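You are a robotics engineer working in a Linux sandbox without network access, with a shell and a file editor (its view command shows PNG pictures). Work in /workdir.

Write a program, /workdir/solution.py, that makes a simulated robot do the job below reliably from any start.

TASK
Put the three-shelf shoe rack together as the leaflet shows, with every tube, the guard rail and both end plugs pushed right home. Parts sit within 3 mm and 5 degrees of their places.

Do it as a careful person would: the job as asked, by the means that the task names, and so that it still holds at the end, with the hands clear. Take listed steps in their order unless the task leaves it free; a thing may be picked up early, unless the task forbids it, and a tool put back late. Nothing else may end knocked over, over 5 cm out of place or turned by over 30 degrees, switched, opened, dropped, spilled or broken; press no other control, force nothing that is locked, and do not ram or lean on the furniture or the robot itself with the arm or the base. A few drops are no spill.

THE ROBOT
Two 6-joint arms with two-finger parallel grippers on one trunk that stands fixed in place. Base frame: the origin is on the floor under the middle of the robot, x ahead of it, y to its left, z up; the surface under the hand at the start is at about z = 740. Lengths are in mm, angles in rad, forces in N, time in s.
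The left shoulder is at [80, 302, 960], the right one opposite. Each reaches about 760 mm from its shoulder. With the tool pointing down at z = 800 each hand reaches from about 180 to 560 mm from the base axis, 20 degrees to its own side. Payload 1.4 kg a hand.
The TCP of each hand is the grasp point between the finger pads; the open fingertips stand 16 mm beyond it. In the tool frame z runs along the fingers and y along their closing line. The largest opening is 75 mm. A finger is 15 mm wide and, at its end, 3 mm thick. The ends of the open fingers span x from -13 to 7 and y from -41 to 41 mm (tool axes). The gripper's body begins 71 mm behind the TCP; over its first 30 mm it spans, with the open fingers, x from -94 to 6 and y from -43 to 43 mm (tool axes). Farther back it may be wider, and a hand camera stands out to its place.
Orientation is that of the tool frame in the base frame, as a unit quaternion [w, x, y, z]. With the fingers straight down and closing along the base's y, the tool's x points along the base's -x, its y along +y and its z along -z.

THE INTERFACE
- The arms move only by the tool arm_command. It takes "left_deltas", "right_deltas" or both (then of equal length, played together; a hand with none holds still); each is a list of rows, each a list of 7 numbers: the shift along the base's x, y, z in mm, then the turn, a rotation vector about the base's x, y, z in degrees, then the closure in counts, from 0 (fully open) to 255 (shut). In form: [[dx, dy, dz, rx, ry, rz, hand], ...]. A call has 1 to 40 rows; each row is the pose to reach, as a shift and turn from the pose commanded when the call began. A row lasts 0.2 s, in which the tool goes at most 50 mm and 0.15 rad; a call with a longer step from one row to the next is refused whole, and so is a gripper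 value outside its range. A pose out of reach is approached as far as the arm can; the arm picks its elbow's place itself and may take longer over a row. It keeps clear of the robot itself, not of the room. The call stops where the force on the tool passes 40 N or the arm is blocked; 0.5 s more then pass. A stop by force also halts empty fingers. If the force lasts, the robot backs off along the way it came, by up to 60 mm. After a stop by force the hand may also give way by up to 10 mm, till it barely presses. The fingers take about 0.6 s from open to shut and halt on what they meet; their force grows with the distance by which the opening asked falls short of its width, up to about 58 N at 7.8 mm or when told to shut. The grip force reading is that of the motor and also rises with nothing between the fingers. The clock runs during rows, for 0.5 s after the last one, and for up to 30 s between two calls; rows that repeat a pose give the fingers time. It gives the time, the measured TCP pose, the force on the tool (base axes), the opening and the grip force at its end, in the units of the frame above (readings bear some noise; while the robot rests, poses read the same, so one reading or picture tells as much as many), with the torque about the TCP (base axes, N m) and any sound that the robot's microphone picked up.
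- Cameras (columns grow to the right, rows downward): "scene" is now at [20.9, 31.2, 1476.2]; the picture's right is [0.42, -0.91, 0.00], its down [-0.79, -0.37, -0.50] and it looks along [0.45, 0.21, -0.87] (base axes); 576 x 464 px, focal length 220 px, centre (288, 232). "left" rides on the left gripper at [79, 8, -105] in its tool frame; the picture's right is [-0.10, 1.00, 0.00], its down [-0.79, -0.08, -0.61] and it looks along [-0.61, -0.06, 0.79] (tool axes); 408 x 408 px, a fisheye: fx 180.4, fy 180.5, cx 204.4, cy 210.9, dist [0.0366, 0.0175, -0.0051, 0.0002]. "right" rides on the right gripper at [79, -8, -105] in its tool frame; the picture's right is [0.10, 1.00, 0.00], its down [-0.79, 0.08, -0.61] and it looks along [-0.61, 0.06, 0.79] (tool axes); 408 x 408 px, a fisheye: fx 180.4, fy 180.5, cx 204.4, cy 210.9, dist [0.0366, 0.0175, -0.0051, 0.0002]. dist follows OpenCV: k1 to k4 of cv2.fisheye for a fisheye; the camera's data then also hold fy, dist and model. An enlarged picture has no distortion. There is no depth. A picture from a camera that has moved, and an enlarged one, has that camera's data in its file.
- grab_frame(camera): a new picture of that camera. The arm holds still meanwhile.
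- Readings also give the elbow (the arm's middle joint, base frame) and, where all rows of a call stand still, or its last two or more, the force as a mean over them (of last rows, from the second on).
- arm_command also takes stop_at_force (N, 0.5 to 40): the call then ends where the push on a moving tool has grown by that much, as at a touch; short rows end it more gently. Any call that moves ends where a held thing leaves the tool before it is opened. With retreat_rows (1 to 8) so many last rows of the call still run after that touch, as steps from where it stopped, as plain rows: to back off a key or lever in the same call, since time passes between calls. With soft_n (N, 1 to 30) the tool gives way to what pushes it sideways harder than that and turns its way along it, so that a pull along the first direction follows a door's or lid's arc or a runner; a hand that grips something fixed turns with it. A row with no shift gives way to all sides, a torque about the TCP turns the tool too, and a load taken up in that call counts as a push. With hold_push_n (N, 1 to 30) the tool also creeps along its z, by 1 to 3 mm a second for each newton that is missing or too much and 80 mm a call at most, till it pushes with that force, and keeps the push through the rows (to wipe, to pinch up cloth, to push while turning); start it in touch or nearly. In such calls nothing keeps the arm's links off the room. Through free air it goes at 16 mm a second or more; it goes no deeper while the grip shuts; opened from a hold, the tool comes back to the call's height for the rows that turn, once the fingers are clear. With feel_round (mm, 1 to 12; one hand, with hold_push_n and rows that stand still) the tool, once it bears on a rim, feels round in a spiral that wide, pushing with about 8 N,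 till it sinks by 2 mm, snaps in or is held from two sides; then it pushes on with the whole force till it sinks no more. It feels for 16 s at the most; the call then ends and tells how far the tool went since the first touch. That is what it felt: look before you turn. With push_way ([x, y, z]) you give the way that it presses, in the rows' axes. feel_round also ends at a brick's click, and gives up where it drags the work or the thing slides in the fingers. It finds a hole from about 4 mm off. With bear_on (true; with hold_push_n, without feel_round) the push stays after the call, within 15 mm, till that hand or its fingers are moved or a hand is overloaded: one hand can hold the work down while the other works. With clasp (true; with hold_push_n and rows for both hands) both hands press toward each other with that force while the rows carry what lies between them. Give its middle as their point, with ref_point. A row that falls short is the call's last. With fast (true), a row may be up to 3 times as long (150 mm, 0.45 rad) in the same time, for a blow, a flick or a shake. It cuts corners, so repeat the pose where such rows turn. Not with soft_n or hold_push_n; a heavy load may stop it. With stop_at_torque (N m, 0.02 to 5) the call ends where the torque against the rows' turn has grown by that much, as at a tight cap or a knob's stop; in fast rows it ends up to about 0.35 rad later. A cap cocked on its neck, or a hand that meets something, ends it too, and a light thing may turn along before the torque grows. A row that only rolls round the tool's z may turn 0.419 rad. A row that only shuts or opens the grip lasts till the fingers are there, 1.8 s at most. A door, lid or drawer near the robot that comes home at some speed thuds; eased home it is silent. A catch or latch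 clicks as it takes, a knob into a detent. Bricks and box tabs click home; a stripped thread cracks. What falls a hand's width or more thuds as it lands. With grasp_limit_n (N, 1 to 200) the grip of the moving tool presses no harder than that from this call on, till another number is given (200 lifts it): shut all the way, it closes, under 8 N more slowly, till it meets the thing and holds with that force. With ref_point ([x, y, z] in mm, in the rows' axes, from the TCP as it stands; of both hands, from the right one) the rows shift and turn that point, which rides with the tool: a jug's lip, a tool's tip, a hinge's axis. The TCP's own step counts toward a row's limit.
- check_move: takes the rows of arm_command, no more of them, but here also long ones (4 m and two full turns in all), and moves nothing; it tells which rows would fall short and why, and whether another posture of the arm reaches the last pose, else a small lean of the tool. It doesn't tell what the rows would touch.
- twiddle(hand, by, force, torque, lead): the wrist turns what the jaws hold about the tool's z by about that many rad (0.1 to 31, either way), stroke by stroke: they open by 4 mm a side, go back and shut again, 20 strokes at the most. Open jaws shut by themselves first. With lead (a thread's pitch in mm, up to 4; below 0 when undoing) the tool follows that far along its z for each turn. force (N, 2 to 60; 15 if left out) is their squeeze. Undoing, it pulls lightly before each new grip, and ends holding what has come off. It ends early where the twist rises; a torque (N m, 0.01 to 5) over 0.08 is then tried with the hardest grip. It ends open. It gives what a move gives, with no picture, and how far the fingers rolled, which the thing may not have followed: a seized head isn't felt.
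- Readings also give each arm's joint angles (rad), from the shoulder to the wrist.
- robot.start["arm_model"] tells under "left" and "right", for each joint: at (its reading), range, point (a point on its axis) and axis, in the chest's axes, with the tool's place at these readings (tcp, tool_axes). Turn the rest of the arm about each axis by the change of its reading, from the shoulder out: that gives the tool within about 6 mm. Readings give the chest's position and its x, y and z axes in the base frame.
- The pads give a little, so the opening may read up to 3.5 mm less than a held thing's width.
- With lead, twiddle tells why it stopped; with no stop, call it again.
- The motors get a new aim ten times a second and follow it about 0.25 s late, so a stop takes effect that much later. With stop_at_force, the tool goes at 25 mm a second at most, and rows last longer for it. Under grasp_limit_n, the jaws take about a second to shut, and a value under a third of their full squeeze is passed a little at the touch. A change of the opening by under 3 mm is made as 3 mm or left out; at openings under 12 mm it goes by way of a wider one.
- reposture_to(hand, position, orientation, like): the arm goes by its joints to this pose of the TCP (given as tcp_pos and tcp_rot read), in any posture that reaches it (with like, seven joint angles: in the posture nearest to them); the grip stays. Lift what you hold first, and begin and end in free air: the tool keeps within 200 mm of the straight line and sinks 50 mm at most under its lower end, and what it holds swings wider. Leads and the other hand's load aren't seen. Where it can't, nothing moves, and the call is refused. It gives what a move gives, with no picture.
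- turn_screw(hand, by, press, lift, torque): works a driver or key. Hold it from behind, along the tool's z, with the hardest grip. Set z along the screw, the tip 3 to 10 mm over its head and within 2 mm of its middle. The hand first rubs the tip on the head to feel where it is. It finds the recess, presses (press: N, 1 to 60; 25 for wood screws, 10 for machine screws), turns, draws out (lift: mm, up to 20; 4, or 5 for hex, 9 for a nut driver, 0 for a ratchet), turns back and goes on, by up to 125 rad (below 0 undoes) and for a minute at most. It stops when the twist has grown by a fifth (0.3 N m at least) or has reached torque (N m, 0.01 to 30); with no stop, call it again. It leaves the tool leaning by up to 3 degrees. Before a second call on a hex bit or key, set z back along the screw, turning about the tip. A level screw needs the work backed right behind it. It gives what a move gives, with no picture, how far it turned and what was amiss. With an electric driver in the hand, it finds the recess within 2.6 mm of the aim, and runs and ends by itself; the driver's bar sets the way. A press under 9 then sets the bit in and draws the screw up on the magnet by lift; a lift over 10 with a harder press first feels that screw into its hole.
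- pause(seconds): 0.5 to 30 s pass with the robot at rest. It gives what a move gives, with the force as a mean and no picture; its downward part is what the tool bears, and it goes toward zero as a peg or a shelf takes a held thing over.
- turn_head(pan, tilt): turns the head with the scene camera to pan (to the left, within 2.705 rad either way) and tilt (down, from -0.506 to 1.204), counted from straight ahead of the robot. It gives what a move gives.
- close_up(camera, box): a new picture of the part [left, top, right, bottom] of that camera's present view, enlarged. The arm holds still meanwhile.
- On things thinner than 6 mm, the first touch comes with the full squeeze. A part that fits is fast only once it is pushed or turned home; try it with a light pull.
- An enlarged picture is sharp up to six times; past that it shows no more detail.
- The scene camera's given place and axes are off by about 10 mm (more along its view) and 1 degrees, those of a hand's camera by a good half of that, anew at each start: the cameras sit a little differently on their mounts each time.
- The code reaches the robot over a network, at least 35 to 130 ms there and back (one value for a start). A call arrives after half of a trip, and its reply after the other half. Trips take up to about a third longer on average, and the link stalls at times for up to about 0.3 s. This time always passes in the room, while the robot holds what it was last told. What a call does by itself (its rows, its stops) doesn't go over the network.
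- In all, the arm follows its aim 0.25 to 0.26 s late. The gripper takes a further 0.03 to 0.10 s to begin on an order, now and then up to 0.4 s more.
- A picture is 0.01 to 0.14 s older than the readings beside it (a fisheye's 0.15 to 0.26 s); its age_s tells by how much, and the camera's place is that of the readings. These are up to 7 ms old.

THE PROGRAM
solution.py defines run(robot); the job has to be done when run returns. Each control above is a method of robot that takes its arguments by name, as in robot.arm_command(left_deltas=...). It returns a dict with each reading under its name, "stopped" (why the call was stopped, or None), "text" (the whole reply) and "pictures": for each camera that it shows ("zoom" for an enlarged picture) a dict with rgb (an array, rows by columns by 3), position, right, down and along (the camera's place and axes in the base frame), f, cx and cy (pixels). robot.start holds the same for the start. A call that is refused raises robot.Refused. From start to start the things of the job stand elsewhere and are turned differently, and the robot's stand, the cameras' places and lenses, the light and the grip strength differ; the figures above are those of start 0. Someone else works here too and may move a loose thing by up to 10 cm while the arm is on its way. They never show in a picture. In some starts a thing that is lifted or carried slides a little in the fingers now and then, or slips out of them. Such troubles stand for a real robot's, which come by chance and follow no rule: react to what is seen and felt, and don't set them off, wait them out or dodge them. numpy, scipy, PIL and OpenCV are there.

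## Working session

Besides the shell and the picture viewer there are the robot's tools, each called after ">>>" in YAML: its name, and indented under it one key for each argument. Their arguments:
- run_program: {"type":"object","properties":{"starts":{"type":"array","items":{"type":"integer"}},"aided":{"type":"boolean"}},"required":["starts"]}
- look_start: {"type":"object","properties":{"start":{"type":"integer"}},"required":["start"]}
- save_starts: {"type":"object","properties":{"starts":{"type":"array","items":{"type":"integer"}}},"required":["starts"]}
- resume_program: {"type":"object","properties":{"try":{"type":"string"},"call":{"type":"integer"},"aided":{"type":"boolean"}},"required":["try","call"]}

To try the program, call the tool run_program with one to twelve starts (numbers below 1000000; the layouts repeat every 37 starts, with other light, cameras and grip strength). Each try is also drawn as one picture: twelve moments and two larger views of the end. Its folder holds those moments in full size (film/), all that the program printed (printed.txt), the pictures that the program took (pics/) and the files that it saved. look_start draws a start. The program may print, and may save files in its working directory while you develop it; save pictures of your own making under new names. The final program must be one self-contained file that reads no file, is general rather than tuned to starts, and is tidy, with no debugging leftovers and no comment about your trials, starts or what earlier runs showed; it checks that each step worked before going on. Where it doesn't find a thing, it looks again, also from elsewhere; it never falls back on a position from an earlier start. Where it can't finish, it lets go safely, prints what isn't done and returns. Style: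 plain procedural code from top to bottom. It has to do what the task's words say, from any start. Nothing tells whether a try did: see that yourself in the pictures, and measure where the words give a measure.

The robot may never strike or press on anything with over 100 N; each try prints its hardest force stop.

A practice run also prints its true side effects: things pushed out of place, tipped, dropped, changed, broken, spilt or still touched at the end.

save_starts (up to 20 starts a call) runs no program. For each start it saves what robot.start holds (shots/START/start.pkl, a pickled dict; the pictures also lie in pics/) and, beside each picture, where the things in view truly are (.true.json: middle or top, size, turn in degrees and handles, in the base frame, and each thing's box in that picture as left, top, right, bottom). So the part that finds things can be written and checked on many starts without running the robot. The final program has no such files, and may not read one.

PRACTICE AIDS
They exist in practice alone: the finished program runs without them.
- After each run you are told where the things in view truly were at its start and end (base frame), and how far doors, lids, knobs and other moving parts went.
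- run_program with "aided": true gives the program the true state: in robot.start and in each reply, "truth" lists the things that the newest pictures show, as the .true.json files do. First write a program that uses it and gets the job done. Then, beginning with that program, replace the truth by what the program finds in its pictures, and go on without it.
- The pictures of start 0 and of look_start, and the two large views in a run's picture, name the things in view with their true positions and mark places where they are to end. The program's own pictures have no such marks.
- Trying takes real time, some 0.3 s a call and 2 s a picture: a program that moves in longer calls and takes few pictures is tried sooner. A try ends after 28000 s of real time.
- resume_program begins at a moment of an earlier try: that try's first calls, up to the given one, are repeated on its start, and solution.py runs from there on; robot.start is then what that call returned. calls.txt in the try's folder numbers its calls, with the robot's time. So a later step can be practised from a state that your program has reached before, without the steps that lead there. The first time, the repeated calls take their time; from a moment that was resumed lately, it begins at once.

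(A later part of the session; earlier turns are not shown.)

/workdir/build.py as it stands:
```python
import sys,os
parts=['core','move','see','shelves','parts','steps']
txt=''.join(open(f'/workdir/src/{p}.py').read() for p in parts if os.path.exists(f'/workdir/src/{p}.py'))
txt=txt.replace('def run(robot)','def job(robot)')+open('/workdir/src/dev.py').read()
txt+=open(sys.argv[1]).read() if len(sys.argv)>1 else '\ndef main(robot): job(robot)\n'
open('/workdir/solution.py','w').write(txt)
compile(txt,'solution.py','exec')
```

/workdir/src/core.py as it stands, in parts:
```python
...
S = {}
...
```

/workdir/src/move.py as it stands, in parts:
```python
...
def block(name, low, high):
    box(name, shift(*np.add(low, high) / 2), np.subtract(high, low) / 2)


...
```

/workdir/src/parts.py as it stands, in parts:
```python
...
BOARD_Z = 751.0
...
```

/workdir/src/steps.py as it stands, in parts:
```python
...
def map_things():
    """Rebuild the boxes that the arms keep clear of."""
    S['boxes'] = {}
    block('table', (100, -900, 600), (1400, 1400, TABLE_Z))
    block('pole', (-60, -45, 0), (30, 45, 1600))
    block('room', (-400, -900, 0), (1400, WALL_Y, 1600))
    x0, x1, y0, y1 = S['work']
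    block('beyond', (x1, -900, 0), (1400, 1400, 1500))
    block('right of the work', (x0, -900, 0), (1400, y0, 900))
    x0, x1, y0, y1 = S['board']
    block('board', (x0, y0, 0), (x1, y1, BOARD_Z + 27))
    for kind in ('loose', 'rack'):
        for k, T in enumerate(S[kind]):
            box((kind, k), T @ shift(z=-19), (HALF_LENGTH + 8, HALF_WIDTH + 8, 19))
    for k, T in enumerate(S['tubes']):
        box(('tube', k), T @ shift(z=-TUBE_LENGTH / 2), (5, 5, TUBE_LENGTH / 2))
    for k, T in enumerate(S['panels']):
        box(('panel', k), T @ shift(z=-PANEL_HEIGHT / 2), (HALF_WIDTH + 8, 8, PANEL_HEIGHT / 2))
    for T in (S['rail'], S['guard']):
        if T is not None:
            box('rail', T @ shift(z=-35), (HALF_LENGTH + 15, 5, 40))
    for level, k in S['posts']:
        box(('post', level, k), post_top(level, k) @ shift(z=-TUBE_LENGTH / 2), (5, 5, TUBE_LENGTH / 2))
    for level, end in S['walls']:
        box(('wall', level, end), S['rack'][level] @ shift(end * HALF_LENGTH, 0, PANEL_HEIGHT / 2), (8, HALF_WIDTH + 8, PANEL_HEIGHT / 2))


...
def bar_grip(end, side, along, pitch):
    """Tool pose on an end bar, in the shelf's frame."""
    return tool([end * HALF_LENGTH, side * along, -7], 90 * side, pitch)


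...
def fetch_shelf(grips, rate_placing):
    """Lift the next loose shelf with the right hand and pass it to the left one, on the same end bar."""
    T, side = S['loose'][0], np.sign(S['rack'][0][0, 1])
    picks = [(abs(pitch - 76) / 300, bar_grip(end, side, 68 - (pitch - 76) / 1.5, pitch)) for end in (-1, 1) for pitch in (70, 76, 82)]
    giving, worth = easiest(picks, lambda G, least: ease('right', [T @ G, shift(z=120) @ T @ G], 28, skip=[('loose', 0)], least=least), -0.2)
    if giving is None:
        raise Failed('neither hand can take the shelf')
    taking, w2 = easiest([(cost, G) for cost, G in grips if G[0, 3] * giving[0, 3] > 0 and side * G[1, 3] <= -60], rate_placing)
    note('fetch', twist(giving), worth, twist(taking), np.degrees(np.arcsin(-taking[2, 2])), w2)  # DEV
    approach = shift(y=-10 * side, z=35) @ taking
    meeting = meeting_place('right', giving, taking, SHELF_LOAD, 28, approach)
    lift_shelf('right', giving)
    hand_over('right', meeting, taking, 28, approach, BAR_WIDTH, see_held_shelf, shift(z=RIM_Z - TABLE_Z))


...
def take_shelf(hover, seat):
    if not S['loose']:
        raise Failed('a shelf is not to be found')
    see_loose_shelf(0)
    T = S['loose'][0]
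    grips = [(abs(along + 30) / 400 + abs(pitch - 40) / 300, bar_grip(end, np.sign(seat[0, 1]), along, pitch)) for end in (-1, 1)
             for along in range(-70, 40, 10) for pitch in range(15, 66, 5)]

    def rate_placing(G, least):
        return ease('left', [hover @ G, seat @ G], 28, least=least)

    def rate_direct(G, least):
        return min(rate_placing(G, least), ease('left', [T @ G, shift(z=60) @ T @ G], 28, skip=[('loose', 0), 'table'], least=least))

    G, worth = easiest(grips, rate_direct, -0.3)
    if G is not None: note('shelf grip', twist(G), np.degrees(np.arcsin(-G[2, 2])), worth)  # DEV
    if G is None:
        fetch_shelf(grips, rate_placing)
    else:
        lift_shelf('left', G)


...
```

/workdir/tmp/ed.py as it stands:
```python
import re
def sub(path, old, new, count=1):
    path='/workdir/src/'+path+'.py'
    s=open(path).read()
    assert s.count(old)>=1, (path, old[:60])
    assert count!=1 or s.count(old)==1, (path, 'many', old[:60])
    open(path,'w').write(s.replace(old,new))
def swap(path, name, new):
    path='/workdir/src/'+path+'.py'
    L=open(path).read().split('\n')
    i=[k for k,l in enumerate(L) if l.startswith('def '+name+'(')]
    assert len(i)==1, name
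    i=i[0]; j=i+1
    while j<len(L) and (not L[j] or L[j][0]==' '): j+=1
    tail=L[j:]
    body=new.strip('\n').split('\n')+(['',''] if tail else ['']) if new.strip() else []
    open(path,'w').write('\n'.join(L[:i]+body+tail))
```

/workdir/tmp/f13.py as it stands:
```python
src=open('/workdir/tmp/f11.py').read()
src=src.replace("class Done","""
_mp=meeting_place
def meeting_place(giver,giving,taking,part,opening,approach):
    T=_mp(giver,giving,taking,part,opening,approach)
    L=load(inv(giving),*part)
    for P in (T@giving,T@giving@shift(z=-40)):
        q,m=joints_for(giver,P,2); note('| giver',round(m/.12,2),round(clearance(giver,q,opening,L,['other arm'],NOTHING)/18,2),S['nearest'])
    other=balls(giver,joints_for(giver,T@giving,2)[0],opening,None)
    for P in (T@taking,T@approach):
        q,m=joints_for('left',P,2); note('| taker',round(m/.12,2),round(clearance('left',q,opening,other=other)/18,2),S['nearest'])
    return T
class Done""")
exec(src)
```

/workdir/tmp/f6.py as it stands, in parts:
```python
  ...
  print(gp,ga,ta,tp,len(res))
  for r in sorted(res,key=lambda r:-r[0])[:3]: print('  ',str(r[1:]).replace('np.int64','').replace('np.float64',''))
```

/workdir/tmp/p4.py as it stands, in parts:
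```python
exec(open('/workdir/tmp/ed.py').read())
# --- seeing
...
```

```bash
cd /workdir && cat > tmp/p5.py <<'EOF'
exec(open('/workdir/tmp/ed.py').read())
sub('steps', "picks = [(abs(pitch - 76) / 300, bar_grip(end, side, 68 - (pitch - 76) / 1.5, pitch)) for end in (-1, 1) for pitch in (70, 76, 82)]",
    "picks = [((82 - pitch) / 60, bar_grip(end, side, 68 + (82 - pitch) / 3, pitch)) for end in (-1, 1) for pitch in (70, 76, 82)]")
sub('steps', "for along in range(-70, 40, 10) for pitch in range(15, 66, 5)]", "for along in range(-70, 40, 10) for pitch in range(15, 66, 3) if (along + 106) * np.tan(np.radians(pitch)) > 17]")
sub('steps', "(1400, y0, 900))", "(1400, y0, 865))")
sub('steps', """    x0, x1, y0, y1 = S['board']
    block('board', (x0, y0, 0), (x1, y1, BOARD_Z + 27))
""", """    x0, x1, y0, y1 = S['board']
    block('board', (x0 + 42, y0, 0), (x1, y1 - 6, BOARD_Z + 27))
""")
EOF
python3 tmp/p5.py; python3 tmp/f13.py ps 50 0 -50 | sed 's/np.float64//g; s/np.int64//g; s/  */ /g'
```

```text
layout 50 [633.26 291.89]
 p 1.2 plan panel 3 55.00 -6.00 [-114.96 0.09 -11.77] 0.18
 p 0.0 plan panel 2 50.00 0.00 [-114.1 0. -13. ] 0.95
 s 1.5 shelf grip [-211.4 -10. -7. -1.73 1.73 0.77] 42.00 0.49
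 p 0.3 plan panel 1 20.00 -15.00 [-117.5 0.91 -11.72] 0.73
 p 0.4 plan panel 0 25.00 -6.00 [-115.45 0.14 -34.37] 0.22
 s 3.0 fetch [-211.4 68. -7. -2.15 2.15 0.15] 0.83 [-211.4 -60. -7. -1.55 1.55 0.95] 27.00 0.88 meeting [240. -20. 940.] 5.00 -0.16 | giver 1.51 0.36 ('room', (43)) | giver -0.00 0.33 ('room', (43)) | taker 3.61 0.91 ('pole', (16)) | taker 3.57 0.36 ('pole', (16))
layout 0 [583.26 291.89]
 p 0.5 plan panel 3 60.00 -6.00 [-114.85 0.08 -11.7 ] 0.70
 p 0.0 plan panel 2 50.00 0.00 [-114.1 0. -13. ] 0.95
 s 1.3 shelf grip [-211.4 -10. -7. -1.83 1.83 0.65] 51.00 0.84
 p 0.2 plan panel 1 30.00 -15.00 [-117.24 0.84 -11.12] 0.77
 p 0.4 plan panel 0 30.00 -6.00 [-115.39 0.14 -34.25] 0.49
 s 3.3 fetch [-211.4 68. -7. -2.15 2.15 0.15] 0.83 [-211.4 -60. -7. -1.62 1.62 0.88] 33.00 0.90 meeting [240. -20. 940.] 5.00 -0.16 | giver 1.51 0.36 ('room', (43)) | giver -0.00 0.33 ('room', (43)) | taker 4.52 1.28 ('other arm', (30)) | taker 4.32 1.13 ('pole', (16))
layout -50 [552.06 291.89]
 p 0.2 plan panel 3 65.00 0.00 [-114.1 0. -13. ] 0.86
 p 0.0 plan panel 2 50.00 0.00 [-114.1 0. -13. ] 0.95
 s 0.8 shelf grip [-211.4 -10. -7. -1.86 1.86 0.6 ] 54.00 0.90
 p 0.2 plan panel 1 30.00 -11.00 [-116.44 0.45 -11.62] 0.81
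 p 0.5 plan panel 0 35.00 -6.00 [-115.32 0.13 -49.14] 0.58
 s 3.4 fetch [-211.4 68. -7. -2.15 2.15 0.15] 0.84 [-211.4 -60. -7. -1.66 1.66 0.84] 36.00 0.91 meeting [240. -20. 940.] 5.00 -0.16 | giver 1.51 0.27 (('post', 1, 2), (10)) | giver -0.00 0.33 ('room', (43)) | taker 4.98 1.00 ('other arm', (14)) | taker 4.23 1.37 ('other arm', (30))
```

```bash
cd /workdir; ls; wc -l src/*.py; python3 build.py; wc -l solution.py
```

```text
build.py
cal1.py
cal2.py
cal3.py
cal4.py
cal5.py
cal6.py
e1.py
e10.py
e11.py
e12.py
e13.py
e14.py
e15.py
e16.py
e17.py
e18.py
e19.py
e2.py
e20.py
e21.py
e22.py
e23.py
e24.py
e25.py
e3.py
e4.py
e5.py
e6.py
e7.py
e8.py
e9.py
kin.py
lib0.py
mont.py
o2.py
off.py
pics
runs
shots
solution.py
src
src_bak_040
src_bak_041
start0
tmp
tr.sh
vis.py
   245 src/core.py
    85 src/dev.py
   334 src/move.py
   306 src/parts.py
   280 src/see.py
   120 src/shelves.py
  1158 src/steps.py
  2528 total
2530 solution.py
```

```bash
cd /workdir; cat src/core.py src/move.py
```

```text
import itertools

import cv2
import numpy as np
from scipy.sparse.csgraph import dijkstra
from scipy.spatial.distance import cdist
from scipy.spatial.transform import Rotation

# Lengths are in mm. Poses are 4x4 matrices in the table frame, which is the
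# base frame as the scene camera sees it, levelled on the shelves.
JOINTS = [0, 1, 3, 4, 5, 6]
UP = np.array([0.0, 0.0, 1.0])
FULL_OPEN = 75.0
OTHER = dict(left='right', right='left')

S = {}


class Failed(Exception):
    """Something did not go as planned."""


# ---------------------------------------------------------------- geometry

def turn(v):
    return cv2.Rodrigues(np.array(v, float))[0]


def turn_vector(R):
    return Rotation.from_matrix(R).as_rotvec()


def rigid(R=np.eye(3), p=(0, 0, 0)):
    T = np.eye(4)
    T[:3, :3], T[:3, 3] = R, p
    return T


def shift(x=0.0, y=0.0, z=0.0):
    return rigid(p=(x, y, z))


def flat(x, y, z, yaw):
    return rigid(turn([0, 0, yaw]), (x, y, z))


def inv(T):
    return rigid(T[:3, :3].T, -T[:3, :3].T @ T[:3, 3])


def put(T, P):
    return np.asarray(P, float) @ T[:3, :3].T + T[:3, 3]


def nudge(x):
    return rigid(turn(x[3:6]), x[:3])


def twist(T):
    return np.r_[T[:3, 3], turn_vector(T[:3, :3])]


def about(point, v):
    R = turn(v)
    return rigid(R, point - R @ point)


def unit(v):
    return np.asarray(v, float) / np.linalg.norm(v)


def yaw_of(T):
    return np.arctan2(T[1, 0], T[0, 0])


def tool(p, yaw, pitch, roll=0.0):
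    """Tool pose with the fingers heading `yaw`, dipping by `pitch` (degrees)."""
    a, b = np.radians([yaw, pitch])
    z = np.array([np.cos(b) * np.cos(a), np.cos(b) * np.sin(a), -np.sin(b)])
    y = np.array([-np.sin(a), np.cos(a), 0.0])
    return rigid(np.c_[np.cross(y, z), y, z] @ turn([0, 0, np.radians(roll)]), p)


def blend(A, B, s):
    R = turn(s * turn_vector(B[:3, :3] @ A[:3, :3].T)) @ A[:3, :3]
    return rigid(R, A[:3, 3] + s * (B[:3, 3] - A[:3, 3]))


def gap_between(A, B):
    return np.r_[B[:3, 3] - A[:3, 3], turn_vector(B[:3, :3] @ A[:3, :3].T)]


# ---------------------------------------------------------------- the arms
# Each arm carries an error model that is learned from its camera's pictures:
# joint offsets, sag, play, a passing joint error, its foot and its camera mount.

OFFSET, SAG, PLAY, PASSING, FOOT, MOUNT = (slice(6 * k, 6 * k + 6) for k in range(6))
STIFFNESS = np.array([80.0, 80.0, 80.0, 10.0, 10.0, 10.0])
PASSING_SIZE = np.radians([0.05, 0.06, 0.08, 0.12, 0.12, 0.12])


def start_arm(hand):
    model = S['robot'].start['arm_model'][hand]
    size = np.r_[np.radians([1, 1, 1.5, 2, 2, 2, 0, 0.04, 0.08, 0.4, 0.4, 0.4, 0.08, 0, 0, 0, 0.06, 0.03]),
                 PASSING_SIZE, 12, 12, 6, np.radians([0.5, 0.5, 1]), 6, 6, 6, np.radians([0.5, 0.5, 0.5])]
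    arm = dict(axis=np.array([unit(model['axis'][k]) for k in JOINTS]),
               point=np.array(model['point'])[JOINTS] + S['robot'].start['chest position'],
               at=np.array(model['at'])[JOINTS], range=np.array(model['range'])[JOINTS],
               tcp=rigid(Rotation.from_matrix(np.array(model['tool_axes']).T).as_matrix(),
                         np.add(model['tcp'], S['robot'].start['chest position'])),
               x=np.zeros(36), cov=np.diag(size ** 2), way=np.zeros(6), closure=0, q=None, held=None)
    arm['x'][PLAY] = np.radians([-0.07, 0, 0, 0, -0.05, -0.02])
    arm['lengths'] = arm_lengths(arm)
    S[hand] = arm
    read_arm(hand, S['robot'].start)
    arm['command'] = chain(hand, arm['q'])[0]
    arm['mount'] = inv(arm['command']) @ camera_pose(S['robot'].start['pictures'][hand])


def arm_lengths(arm):
    foot, shoulder, elbow, wrist, yaw_point, roll_point = arm['point']
    upper, fore = elbow - shoulder, wrist - elbow
    bend = arm['at'][2] - np.arccos(unit(upper) @ unit(fore))
    link = np.linalg.norm(np.cross(yaw_point - wrist, arm['axis'][4]))
    centre = put(inv(arm['tcp']), yaw_point + arm['axis'][4] * ((roll_point - yaw_point) @ arm['axis'][4]))
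    sense = np.sign(arm['axis'][4] @ np.cross(arm['axis'][3], arm['tcp'][:3, 2]))
    return (np.linalg.norm(upper), np.linalg.norm(fore), link, -centre[2], -centre[0],
            np.linalg.norm((shoulder - foot)[:2]), bend, sense)


def chain(hand, q):
    """Nominal tool pose, and every joint's axis and a point on it."""
    arm, T, axes, points = S[hand], np.eye(4), [], []
    for axis, point, angle in zip(arm['axis'], arm['point'], q - arm['at']):
        axes.append(T[:3, :3] @ axis)
        points.append(put(T, point))
        T = T @ about(point, axis * angle)
    return T @ arm['tcp'], np.array(axes), np.array(points)


def jacobian(T, axes, points):
    return np.c_[np.cross(axes, T[:3, 3] - points), axes].T


def own_weight(T, axes, points):
    """Rough torque of gravity on every joint (N m)."""
    centres = np.vstack([points[0], (points[1:4] + points[2:5]) / 2, points[5], put(T, [-40, 0, -90])])
    weights = 9.8e-3 * np.array([0, 1.4, 1.0, 0.45, 0.4, 0.6])
    return np.array([axes[j] @ np.cross(weights[j:] @ (centres[j:] - points[j]), -UP) for j in range(6)])


def true_chain(hand, q):
    arm = S[hand]
    x = arm['x']
    load = own_weight(*chain(hand, q)) - [0, 7, 5.5, 1, 0, 0]
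    T, axes, points = chain(hand, q + x[OFFSET] + x[SAG] * load + x[PLAY] * arm['way'] + x[PASSING])
    foot = shift(*x[FOOT][:3]) @ about(arm['point'][0], x[FOOT][3:])
    return foot @ T, axes @ foot[:3, :3].T, put(foot, points), load


def read_arm(hand, reply):
    arm = S[hand]
    q = np.array(reply[hand + '_joint angles'])[JOINTS]
    T, axes, points = chain(hand, q)
    J = jacobian(T, axes, points)[:3]
    q = q + J.T @ np.linalg.solve(J @ J.T + 400 ** 2 * np.eye(3), reply[hand + '_tcp_pos'] - T[:3, 3])
    if arm['q'] is not None:
        step = q - arm['q']
        step *= np.abs(step) > 0.0008
        arm['way'] = np.clip(arm['way'] + step / 0.0015, -1, 1)
        keep = np.ones(36)
        keep[PASSING] = np.exp(-np.abs(step).max() / 0.25)
        arm['x'] *= keep
        arm['cov'] *= np.outer(keep, keep)
        arm['cov'][PASSING, PASSING] += np.diag((1 - keep[PASSING] ** 2 + 0.01) * PASSING_SIZE ** 2)
    arm.update(q=q, gap=reply[hand + '_finger_gap'], force=np.array(reply[hand + '_contact_force']))


def where(hand):
    """Best guess of the tool's true pose."""
    return true_chain(hand, S[hand]['q'])[0]


def camera_of(hand):
    return where(hand) @ S[hand]['mount'] @ nudge(S[hand]['x'][MOUNT])


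def camera_slopes(hand):
    """How the camera's pose, in its own axes, follows the arm's error model."""
    arm, C = S[hand], camera_of(hand)
    _, axes, points, load = true_chain(hand, arm['q'])
    own = np.kron(np.eye(2), C[:3, :3].T)
    J = own @ jacobian(C, axes, points)
    foot = own @ np.c_[np.eye(6)[:, :3], jacobian(C, np.eye(3), arm['point'][[0, 0, 0]])]
    return np.c_[J, J * load, J * arm['way'], J, foot, np.eye(6)]


def learn_arm(hand, seen, spread):
    """Kalman update of the error model from a camera pose that was measured."""
    arm, H = S[hand], camera_slopes(hand)
    K = arm['cov'] @ H.T @ np.linalg.inv(H @ arm['cov'] @ H.T + spread)
    arm['x'] = arm['x'] + K @ twist(inv(camera_of(hand)) @ seen)
    arm['cov'] = arm['cov'] - K @ H @ arm['cov']
    arm['cov'] = (arm['cov'] + arm['cov'].T) / 2


def bearing(hand, p):
    """Direction of a point from the arm's foot (degrees)."""
    d = np.asarray(p)[:2] - S[hand]['point'][0][:2]
    return np.degrees(np.arctan2(d[1], d[0]))


def posture(hand, T):
    """Joint readings for a nominal tool pose, and how far they are from their limits (rad)."""
    arm = S[hand]
    upper, fore, link, hand_length, aside, shoulder_out, bend, sense = arm['lengths']
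    wrist = put(T, [-aside, 0, -hand_length])
    heading = np.radians(bearing(hand, wrist))
    out, across = np.array([np.cos(heading), np.sin(heading), 0]), np.array([-np.sin(heading), np.cos(heading), 0])
    z = T[:3, 2]
    dip = np.arctan2(-z[2], z @ out) + np.pi / 2
    reach = np.array([np.linalg.norm((wrist - arm['point'][0])[:2]) - shoulder_out, wrist[2] - arm['point'][1][2]])
    reach -= link * np.array([np.sin(dip), np.cos(dip)])
    cosine = (reach @ reach - upper ** 2 - fore ** 2) / (2 * upper * fore)
    elbow = np.arccos(np.clip(cosine, -1, 1))
    shoulder = np.arctan2(*reach) - np.arctan2(fore * np.sin(elbow), upper + fore * np.cos(elbow))
    q = np.array([heading * arm['axis'][0][2], shoulder, elbow + bend, dip - shoulder - elbow - bend,
                  np.arccos(sense * z @ across), np.arctan2(sense * across @ T[:3, 0], across @ T[:3, 1])])
    return q, min((q - arm['range'][:, 0]).min(), (arm['range'][:, 1] - q).min(), 1.3 * (0.97 - cosine))


def joints_for(hand, target, rounds=4):
    """Joint readings that bring the true tool to `target`, and their margin."""
    T = target
    for _ in range(rounds):
        q, margin = posture(hand, T)
        T = chain(hand, q)[0] @ inv(true_chain(hand, q)[0]) @ target
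    return q, margin


def reach(hand, target):
    q, margin = joints_for(hand, target)
    if margin < -0.03:
        raise Failed(f'the {hand} hand cannot reach {np.round(target[:3, 3])}')
    return q


# ---------------------------------------------------------------- moving
# The joints are soft, so every row leads the wanted posture by what friction
# and the held weight will take away again.

FRICTION = np.array([2.0, 0.0, 2.5, 2.5, 4.0, 4.0]) / 1000


def call(name, **arguments):
    try:
        reply = getattr(S['robot'], name)(**arguments)
    except S['robot'].Refused as refusal:
        raise Failed(f'{name} was refused: {refusal}')
    record(name, arguments, reply)  # DEV
    if 'left_tcp_pos' in reply:
        for hand in ('left', 'right'):
            read_arm(hand, reply)
    return reply


def play(hand, poses, **options):
    """Send the arm through poses, given as it reads them. Says whether it got through."""
    arm = S[hand]
    for first in range(0, len(poses), 40):
        part = poses[first:first + 40]
        steps = [gap_between(arm['command'], T) for T in part]
        rows = [[*map(float, s[:3]), *map(float, np.degrees(s[3:])), arm['closure']] for s in steps]
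        reply = call('arm_command', **{hand + '_deltas': rows}, **options)
        short = reply['stopped'] or 'out of reach' in reply['text']
        arm['command'] = chain(hand, arm['q'])[0] if short else part[-1]
        if arm['held'] and (arm['gap'] < 4 or 'left the tool' in str(reply['stopped'])):
            arm['held'] = None
            raise Failed(f'a part slipped out of the {hand} hand')
        if short:
            return False
    return True


def give(hand, q, force, point):
    """How far the joints yield to the reaction of a force (N) that acts at a point of the tool."""
    T, axes, points = chain(hand, q)
    return jacobian(T @ shift(*point), axes, points)[:3].T @ force / 1000 / STIFFNESS


def drag(hand, q):
    """Each joint's lag from friction, and its sag under what the hand holds."""
    held = S[hand]['held']
    friction = FRICTION + [0, 0.65e-3 * abs(own_weight(*chain(hand, q))[1]) + 1e-4, 0, 0, 0, 0]
    return friction, give(hand, q, held['weight'] * UP, held['centre']) if held else 0 * q


def follow(hand, path, touch=False, rest=1):
    """Take the joints along a list of postures. With `touch`, the way may end against something."""
    arm, last = S[hand], S[hand]['q']
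    friction, sag = drag(hand, last)
    lead = posture(hand, arm['command'])[0] - last - sag
    way = np.clip(lead / friction, -1, 1)
    strain = lead - way * friction
    rows = []
    for k, q in enumerate(path):
        friction, sag = drag(hand, q)
        way, last = np.clip(way + (q - last) / 0.0006, -1, 1), q
        rows.append(q + friction * way + sag + strain * max(0, 1 - (k + 1) / min(len(path), 4)))
    through = play(hand, [chain(hand, q)[0] for q in rows + rows[-1:] * rest])
    if through and not touch:
        arm['command'] = chain(hand, arm['q'] + rows[-1] - last)[0]
    miss = gap_between(chain(hand, last)[0], chain(hand, arm['q'])[0])  # DEV
    DEV['log'][-1]['miss'] = miss  # DEV
    if np.linalg.norm(miss[:3]) > 4 and not touch: note('  missed by', hand, miss[:3], np.degrees(miss[3:]))  # DEV
    return through


def paced(hand, path, pace):
    """Postures along path(0..1), eased at both ends, with the tool going at most `pace` mm a row."""
    s = np.linspace(0, 1, 25)
    poses = [chain(hand, path(v))[0] for v in s]
    steps = np.array([gap_between(A, B) for A, B in zip(poses, poses[1:])])
    cost = np.maximum(np.linalg.norm(steps[:, :3], axis=1), 320 * np.linalg.norm(steps[:, 3:], axis=1)) / pace
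    done = np.r_[0, np.cumsum(cost + 1e-9)]
    count = int(np.ceil(done[-1]))
    share = np.cumsum(np.convolve(np.ones(count), np.ones(min(count, 3))))
    return [path(v) for v in np.interp(share / share[-1] * done[-1], done, s)]


def line(hand, target, pace=25.0, touch=False, rest=1):
    """Straight move of the true tool to `target`."""
    first, last = chain(hand, S[hand]['q'])[0], chain(hand, reach(hand, target))[0]
    return follow(hand, paced(hand, lambda s: posture(hand, blend(first, last, s))[0], pace), touch, rest)


def swing(hand, postures, pace=35.0):
    """Move by the joints through some postures."""
    corners = [S[hand]['q'], *postures]
    path = sum((paced(hand, lambda s: a + s * (b - a), pace) for a, b in zip(corners, corners[1:])), [])
    if not follow(hand, path) and np.abs(S[hand]['q'] - corners[-1]).max() > 0.06:
        raise Failed(f'the {hand} arm was stopped on its way')


def settle(hand, target, point=(0, 0, 0), within=(0.8, 2.0), tries=4, pace=12.0):
    """Work against friction till `point` of the tool is where `target` has it."""
    for _ in range(tries):
        now = where(hand)
        error = put(target, point) - put(now, point)
        upright = np.linalg.norm(gap_between(now, target)[3:]) < 0.012
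        if np.linalg.norm(error[:2]) < within[0] and abs(error[2]) < within[1] and upright:
            break
        line(hand, shift(*(0.85 * error)) @ now if upright else blend(now, target, 0.9), min(pace, 0.5 + np.linalg.norm(error) / 2))
    return put(target, point) - put(where(hand), point)


def press(hand, force, point=(0, 0, 0), hold=3):
    """One push with so many newtons from where the tool stands, eased off again within the call."""
    q = S[hand]['q']
    first, rest = posture(hand, S[hand]['command'])[0], q + drag(hand, q)[1]
    last = rest + give(hand, q, force, point)
    grow = paced(hand, lambda s: first + s * (last - first), 25.0)
    fall = paced(hand, lambda s: last + s * (rest - last), 30.0)
    return play(hand, [chain(hand, p)[0] for p in grow + grow[-1:] * hold + fall + fall[-1:] * 2])


def fingers(hand, opening, rows=3):
    S[hand]['closure'] = int(round(255 * (1 - opening / FULL_OPEN)))
    play(hand, [S[hand]['command']] * rows)
    return S[hand]['gap']


# ---------------------------------------------------------------- keeping clear
# Things are boxes in S['boxes']; the arm, and what it holds, is a set of balls.

FINGER_BALLS = np.array([[-3, 1, 8, 8], [-7, 2, -10, 10], [-14, 4, -30, 14], [-14, 12, -55, 18], [-50, 12, -58, 18]])
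BODY_BALLS = np.array([[-22, 16, -92, 30], [-22, -16, -92, 30], [-66, 16, -92, 30], [-66, -16, -92, 30],
                       [-44, 0, -140, 38], [-44, 0, -190, 45]])
WRIST = np.array([-44, 0, -166.0])
CAMERA_BALLS = np.array([[84, 8, -112, 18], [58, 8, -126, 10], [35, 8, -135, 10], [12, 8, -143, 10]])
OWN_BODY = dict(plate=(inv(shift(0, 0, 430)), np.array([161, 465, 430])),
                left=(inv(shift(55, 300, 900)), np.array([67, 55, 108])),
                right=(inv(shift(55, -300, 900)), np.array([67, 55, 108])))
NOTHING = np.zeros((1, 3)), np.zeros(1)
FIRST_FOREARM_BALL, FIRST_BODY_BALL = 4, 11
FIRST_FINGER_BALL = FIRST_BODY_BALL + len(BODY_BALLS) + len(CAMERA_BALLS)
FIRST_LOAD_BALL = FIRST_FINGER_BALL + 2 * len(FINGER_BALLS)


def box(name, T, half):
    S['boxes'][name] = inv(T), np.array(half, float)


def block(name, low, high):
    box(name, shift(*np.add(low, high) / 2), np.subtract(high, low) / 2)


def balls(hand, q, gap, held):
    T, _, points, _ = true_chain(hand, q)
    finger = FINGER_BALLS + [0, gap / 2, 0, 0]
    own = np.vstack([BODY_BALLS, CAMERA_BALLS * [1, 1 if hand == 'left' else -1, 1, 1], finger, finger * [1, -1, 1, 1]]
                    + ([held['balls']] if held else []))
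    motor = points[4] + 22 * unit(points[4] - put(T, WRIST))
    links = np.vstack([np.linspace(points[1], points[2], 4, endpoint=False), np.linspace(points[2], points[3], 6), motor])
    return np.vstack([links, put(T, own[:, :3])]), np.r_[np.full(len(links), 44.0), own[:, 3]]


def distances(points, boxes=None):
    """Distance of every point (columns) from every box (rows); negative inside."""
    frames, halves = map(np.array, zip(*(boxes or S['boxes']).values()))
    out = np.abs(points @ frames[:, :3, :3].transpose(0, 2, 1) + frames[:, None, :3, 3]) - halves[:, None]
    return np.linalg.norm(np.maximum(out, 0), axis=2) + np.minimum(out.max(2), 0)


def present_balls(hand):
    arm = S[hand]
    if arm.get('balls for') is not arm['q']:
        arm['balls for'], arm['balls'] = arm['q'], balls(hand, arm['q'], arm['gap'], arm['held'])
    return arm['balls']


def clearance(hand, q, gap, held=None, skip=(), other=None):
    """Least distance of the arm from things and from the robot. Fingers and load may touch those in `skip`."""
    centres, radii = balls(hand, q, gap, held)
    places, sizes = other or present_balls(OTHER[hand])
    apart = np.vstack([distances(centres), (cdist(places, centres) - sizes[:, None]).min(0)]) - radii
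    apart[[name in skip for name in (*S['boxes'], 'other arm')], FIRST_FINGER_BALL:] = np.inf
    S['nearest'] = (*S['boxes'], 'other arm')[apart.min(1).argmin()], apart.min(0).argmin()  # DEV
    as_read = centres + put(chain(hand, q)[0], BODY_BALLS[0, :3]) - centres[FIRST_BODY_BALL]
    trunk = (distances(as_read, OWN_BODY) - radii)[:, FIRST_FOREARM_BALL:]
    carried = cdist(centres[:FIRST_BODY_BALL], centres[FIRST_LOAD_BALL:]) - radii[FIRST_LOAD_BALL:] - radii[0]
    if 2 * trunk.min() < apart.min(): S['nearest'] = 'own', trunk.min(0).argmin() + 4  # DEV
    return min(apart.min(), 2 * trunk.min(), carried.min(initial=np.inf))


def detours(hand, q):
    """Postures above this one, and nearer to the arm's foot or farther from it."""
    T = chain(hand, q)[0]
    inward = unit((S[hand]['point'][0] - T[:3, 3]) * [1, 1, 0])
    found = [posture(hand, shift(*(up * UP + back * inward)) @ T) for up in (0, 40, 90, 160, 240, 320) for back in (0, 70, 150, 240, -90)]
    return [p for p, margin in found[1:] if margin > 0.02]


def strays(hand, start, goal, count):
    """Postures scattered round the straight way between two others."""
    chance, found = np.random.default_rng(count), []
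    for _ in range(8 * count):
        q = start + chance.uniform(-0.1, 1.1) * (goal - start) + chance.normal(size=6) * chance.uniform(0.05, 0.35)
        again, margin = posture(hand, chain(hand, q)[0])
        if len(found) < count and margin > 0.02 and np.abs(again - q).max() < 0.05:
            found.append(q)
    return found


def route(hand, goal, room=22.0):
    """Short way to a posture that keeps `room` clear, or as nearly so as can be found."""
    arm = S[hand]
    ends = [arm['q'], goal]

    def free(q):
        return clearance(hand, q, arm['gap'], arm['held'])

    at_ends = [free(q) for q in ends]

    def shortfall(q):
        return min(room, *[c - 1 + 0.12 * np.linalg.norm((q - end) * 400) for c, end in zip(at_ends, ends)]) - free(q)

    def leg_shortfall(a, b, steps):
        worst = 1.0
        for s in sorted(np.linspace(0, 1, steps)[1:-1], key=lambda s: (2.5 * s + 0.25) % 0.5):
            worst = max(worst, shortfall(a + s * (b - a)))
            if worst > room - 6:
                return np.inf
        return worst - 1

    nodes, checked = list(ends), {}
    for more in (lambda: [], lambda: detours(hand, ends[0]) + detours(hand, goal), lambda: strays(hand, *ends, 120)):
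        nodes += [q for q in more() if shortfall(q) < 4]
        lengths = cdist(*[np.array(nodes) * [500, 500, 400, 200, 200, 100]] * 2)
        cost = lengths + 60
        for (a, b), worst in checked.items():
            cost[a, b] = cost[b, a] = cost[a, b] + 60 * worst
        for _ in range(900):
            total, before = dijkstra(cost, indices=1, return_predecessors=True)
            way = [0]
            while np.isfinite(total[0]) and way[-1] != 1:
                way.append(before[way[-1]])
            legs = [tuple(sorted(leg)) for leg in zip(way, way[1:])]
            unknown = [leg for leg in sorted(legs) if leg not in checked]
            if not unknown:
                break
            a, b = unknown[0]
            checked[a, b] = leg_shortfall(nodes[a], nodes[b], int(lengths[a, b] / 22) + 3)
            cost[a, b] = cost[b, a] = cost[a, b] + 60 * checked[a, b]
        if legs and not unknown and (len(nodes) > 90 or sum(checked[leg] for leg in legs) < 2):
            break
    if not legs or unknown:
        raise Failed(f'the {hand} arm finds no free way')
    if len(legs) > 3 or sum(checked[leg] for leg in legs) > 2: note('  tight route', [round(checked[leg]) for leg in legs], len(nodes), len(checked), round(total[0]), np.array(at_ends))  # DEV
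    return [nodes[k] for k in way[1:]]


def travel(hand, target, pace=35.0):
    swing(hand, route(hand, reach(hand, target)), pace)


def ease(hand, poses, gap, held=None, skip=(), least=-9.0, other=None):
    """1 if the poses lie well within reach and clear of things, 0 if one is at a limit or touches."""
    worst = 1.0
    for T in poses:
        q, margin = joints_for(hand, T, 2)
        worst = min(worst, margin / 0.12)
        if worst > least:
            worst = min(worst, clearance(hand, q, gap, held, skip, other) / 18)
        if worst <= least:
            break
    return worst


def easiest(options, rate, least=-9.0):
    """The option with the best rate(option, least) less its cost, and that worth. Options are (cost, option)."""
    best = None
    for cost, option in sorted(options, key=lambda o: o[0]):
        if 1 - cost <= least:
            break
        worth = rate(option, least + cost) - cost
        if worth > least:
            best, least = option, worth
    return best, least


def load(pose, weight, centre, balls, rests=()):
    """What the hand holds: the part's pose in the tool frame, its weight, its balls, and poses to leave it at."""
    return dict(pose=pose, weight=weight, centre=put(pose, centre), balls=np.c_[put(pose, balls[:, :3]), balls[:, 3]],
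                own=(weight, centre, balls), rests=rests)


def take_up(hand, T, part, rests=None):
    """Note that the hand now holds the part that stood at T."""
    S[hand]['held'] = load(inv(where(hand)) @ T, *part, rests or [T])
    map_things()


def held_at(hand):
    return where(hand) @ S[hand]['held']['pose']


def seen_held(hand, T):
    """Note where the held part was seen."""
    held = S[hand]['held']
    S[hand]['held'] = load(inv(where(hand)) @ T, *held['own'], held['rests'])


def tool_for(hand, T):
    """Tool pose that puts the held part at T."""
    return T @ inv(S[hand]['held']['pose'])


def in_sight(hand, G, point, skip=()):
    """1 if the hand's camera has a good view of a point with the tool at G, 0 if it barely shows."""
    C = G @ S[hand]['mount'] @ nudge(S[hand]['x'][MOUNT])
    aside = np.degrees(np.arccos(unit(put(inv(C), point))[2]))
    apart = distances(np.linspace(C[:3, 3], point, 30)[2:-4])[[name not in skip for name in S['boxes']]]
    return min(1, (62 - aside) / 5, (apart.min() - 3) / 8)


def draw_away(hand, way, pace):
    """Straight along `way`, by as much of it as the arm can reach."""
    ways = [s * way for s in np.linspace(0, 1, 11)[1:] if joints_for(hand, shift(*s * way) @ where(hand), 2)[1] > 0.02]
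    if ways:
        line(hand, shift(*ways[-1]) @ where(hand), pace)


def rise(hand, by, pace):
    draw_away(hand, by * UP, pace)


def back_off(hand, by=45.0, pace=15.0):
    draw_away(hand, -by * where(hand)[:3, 2], pace)
```

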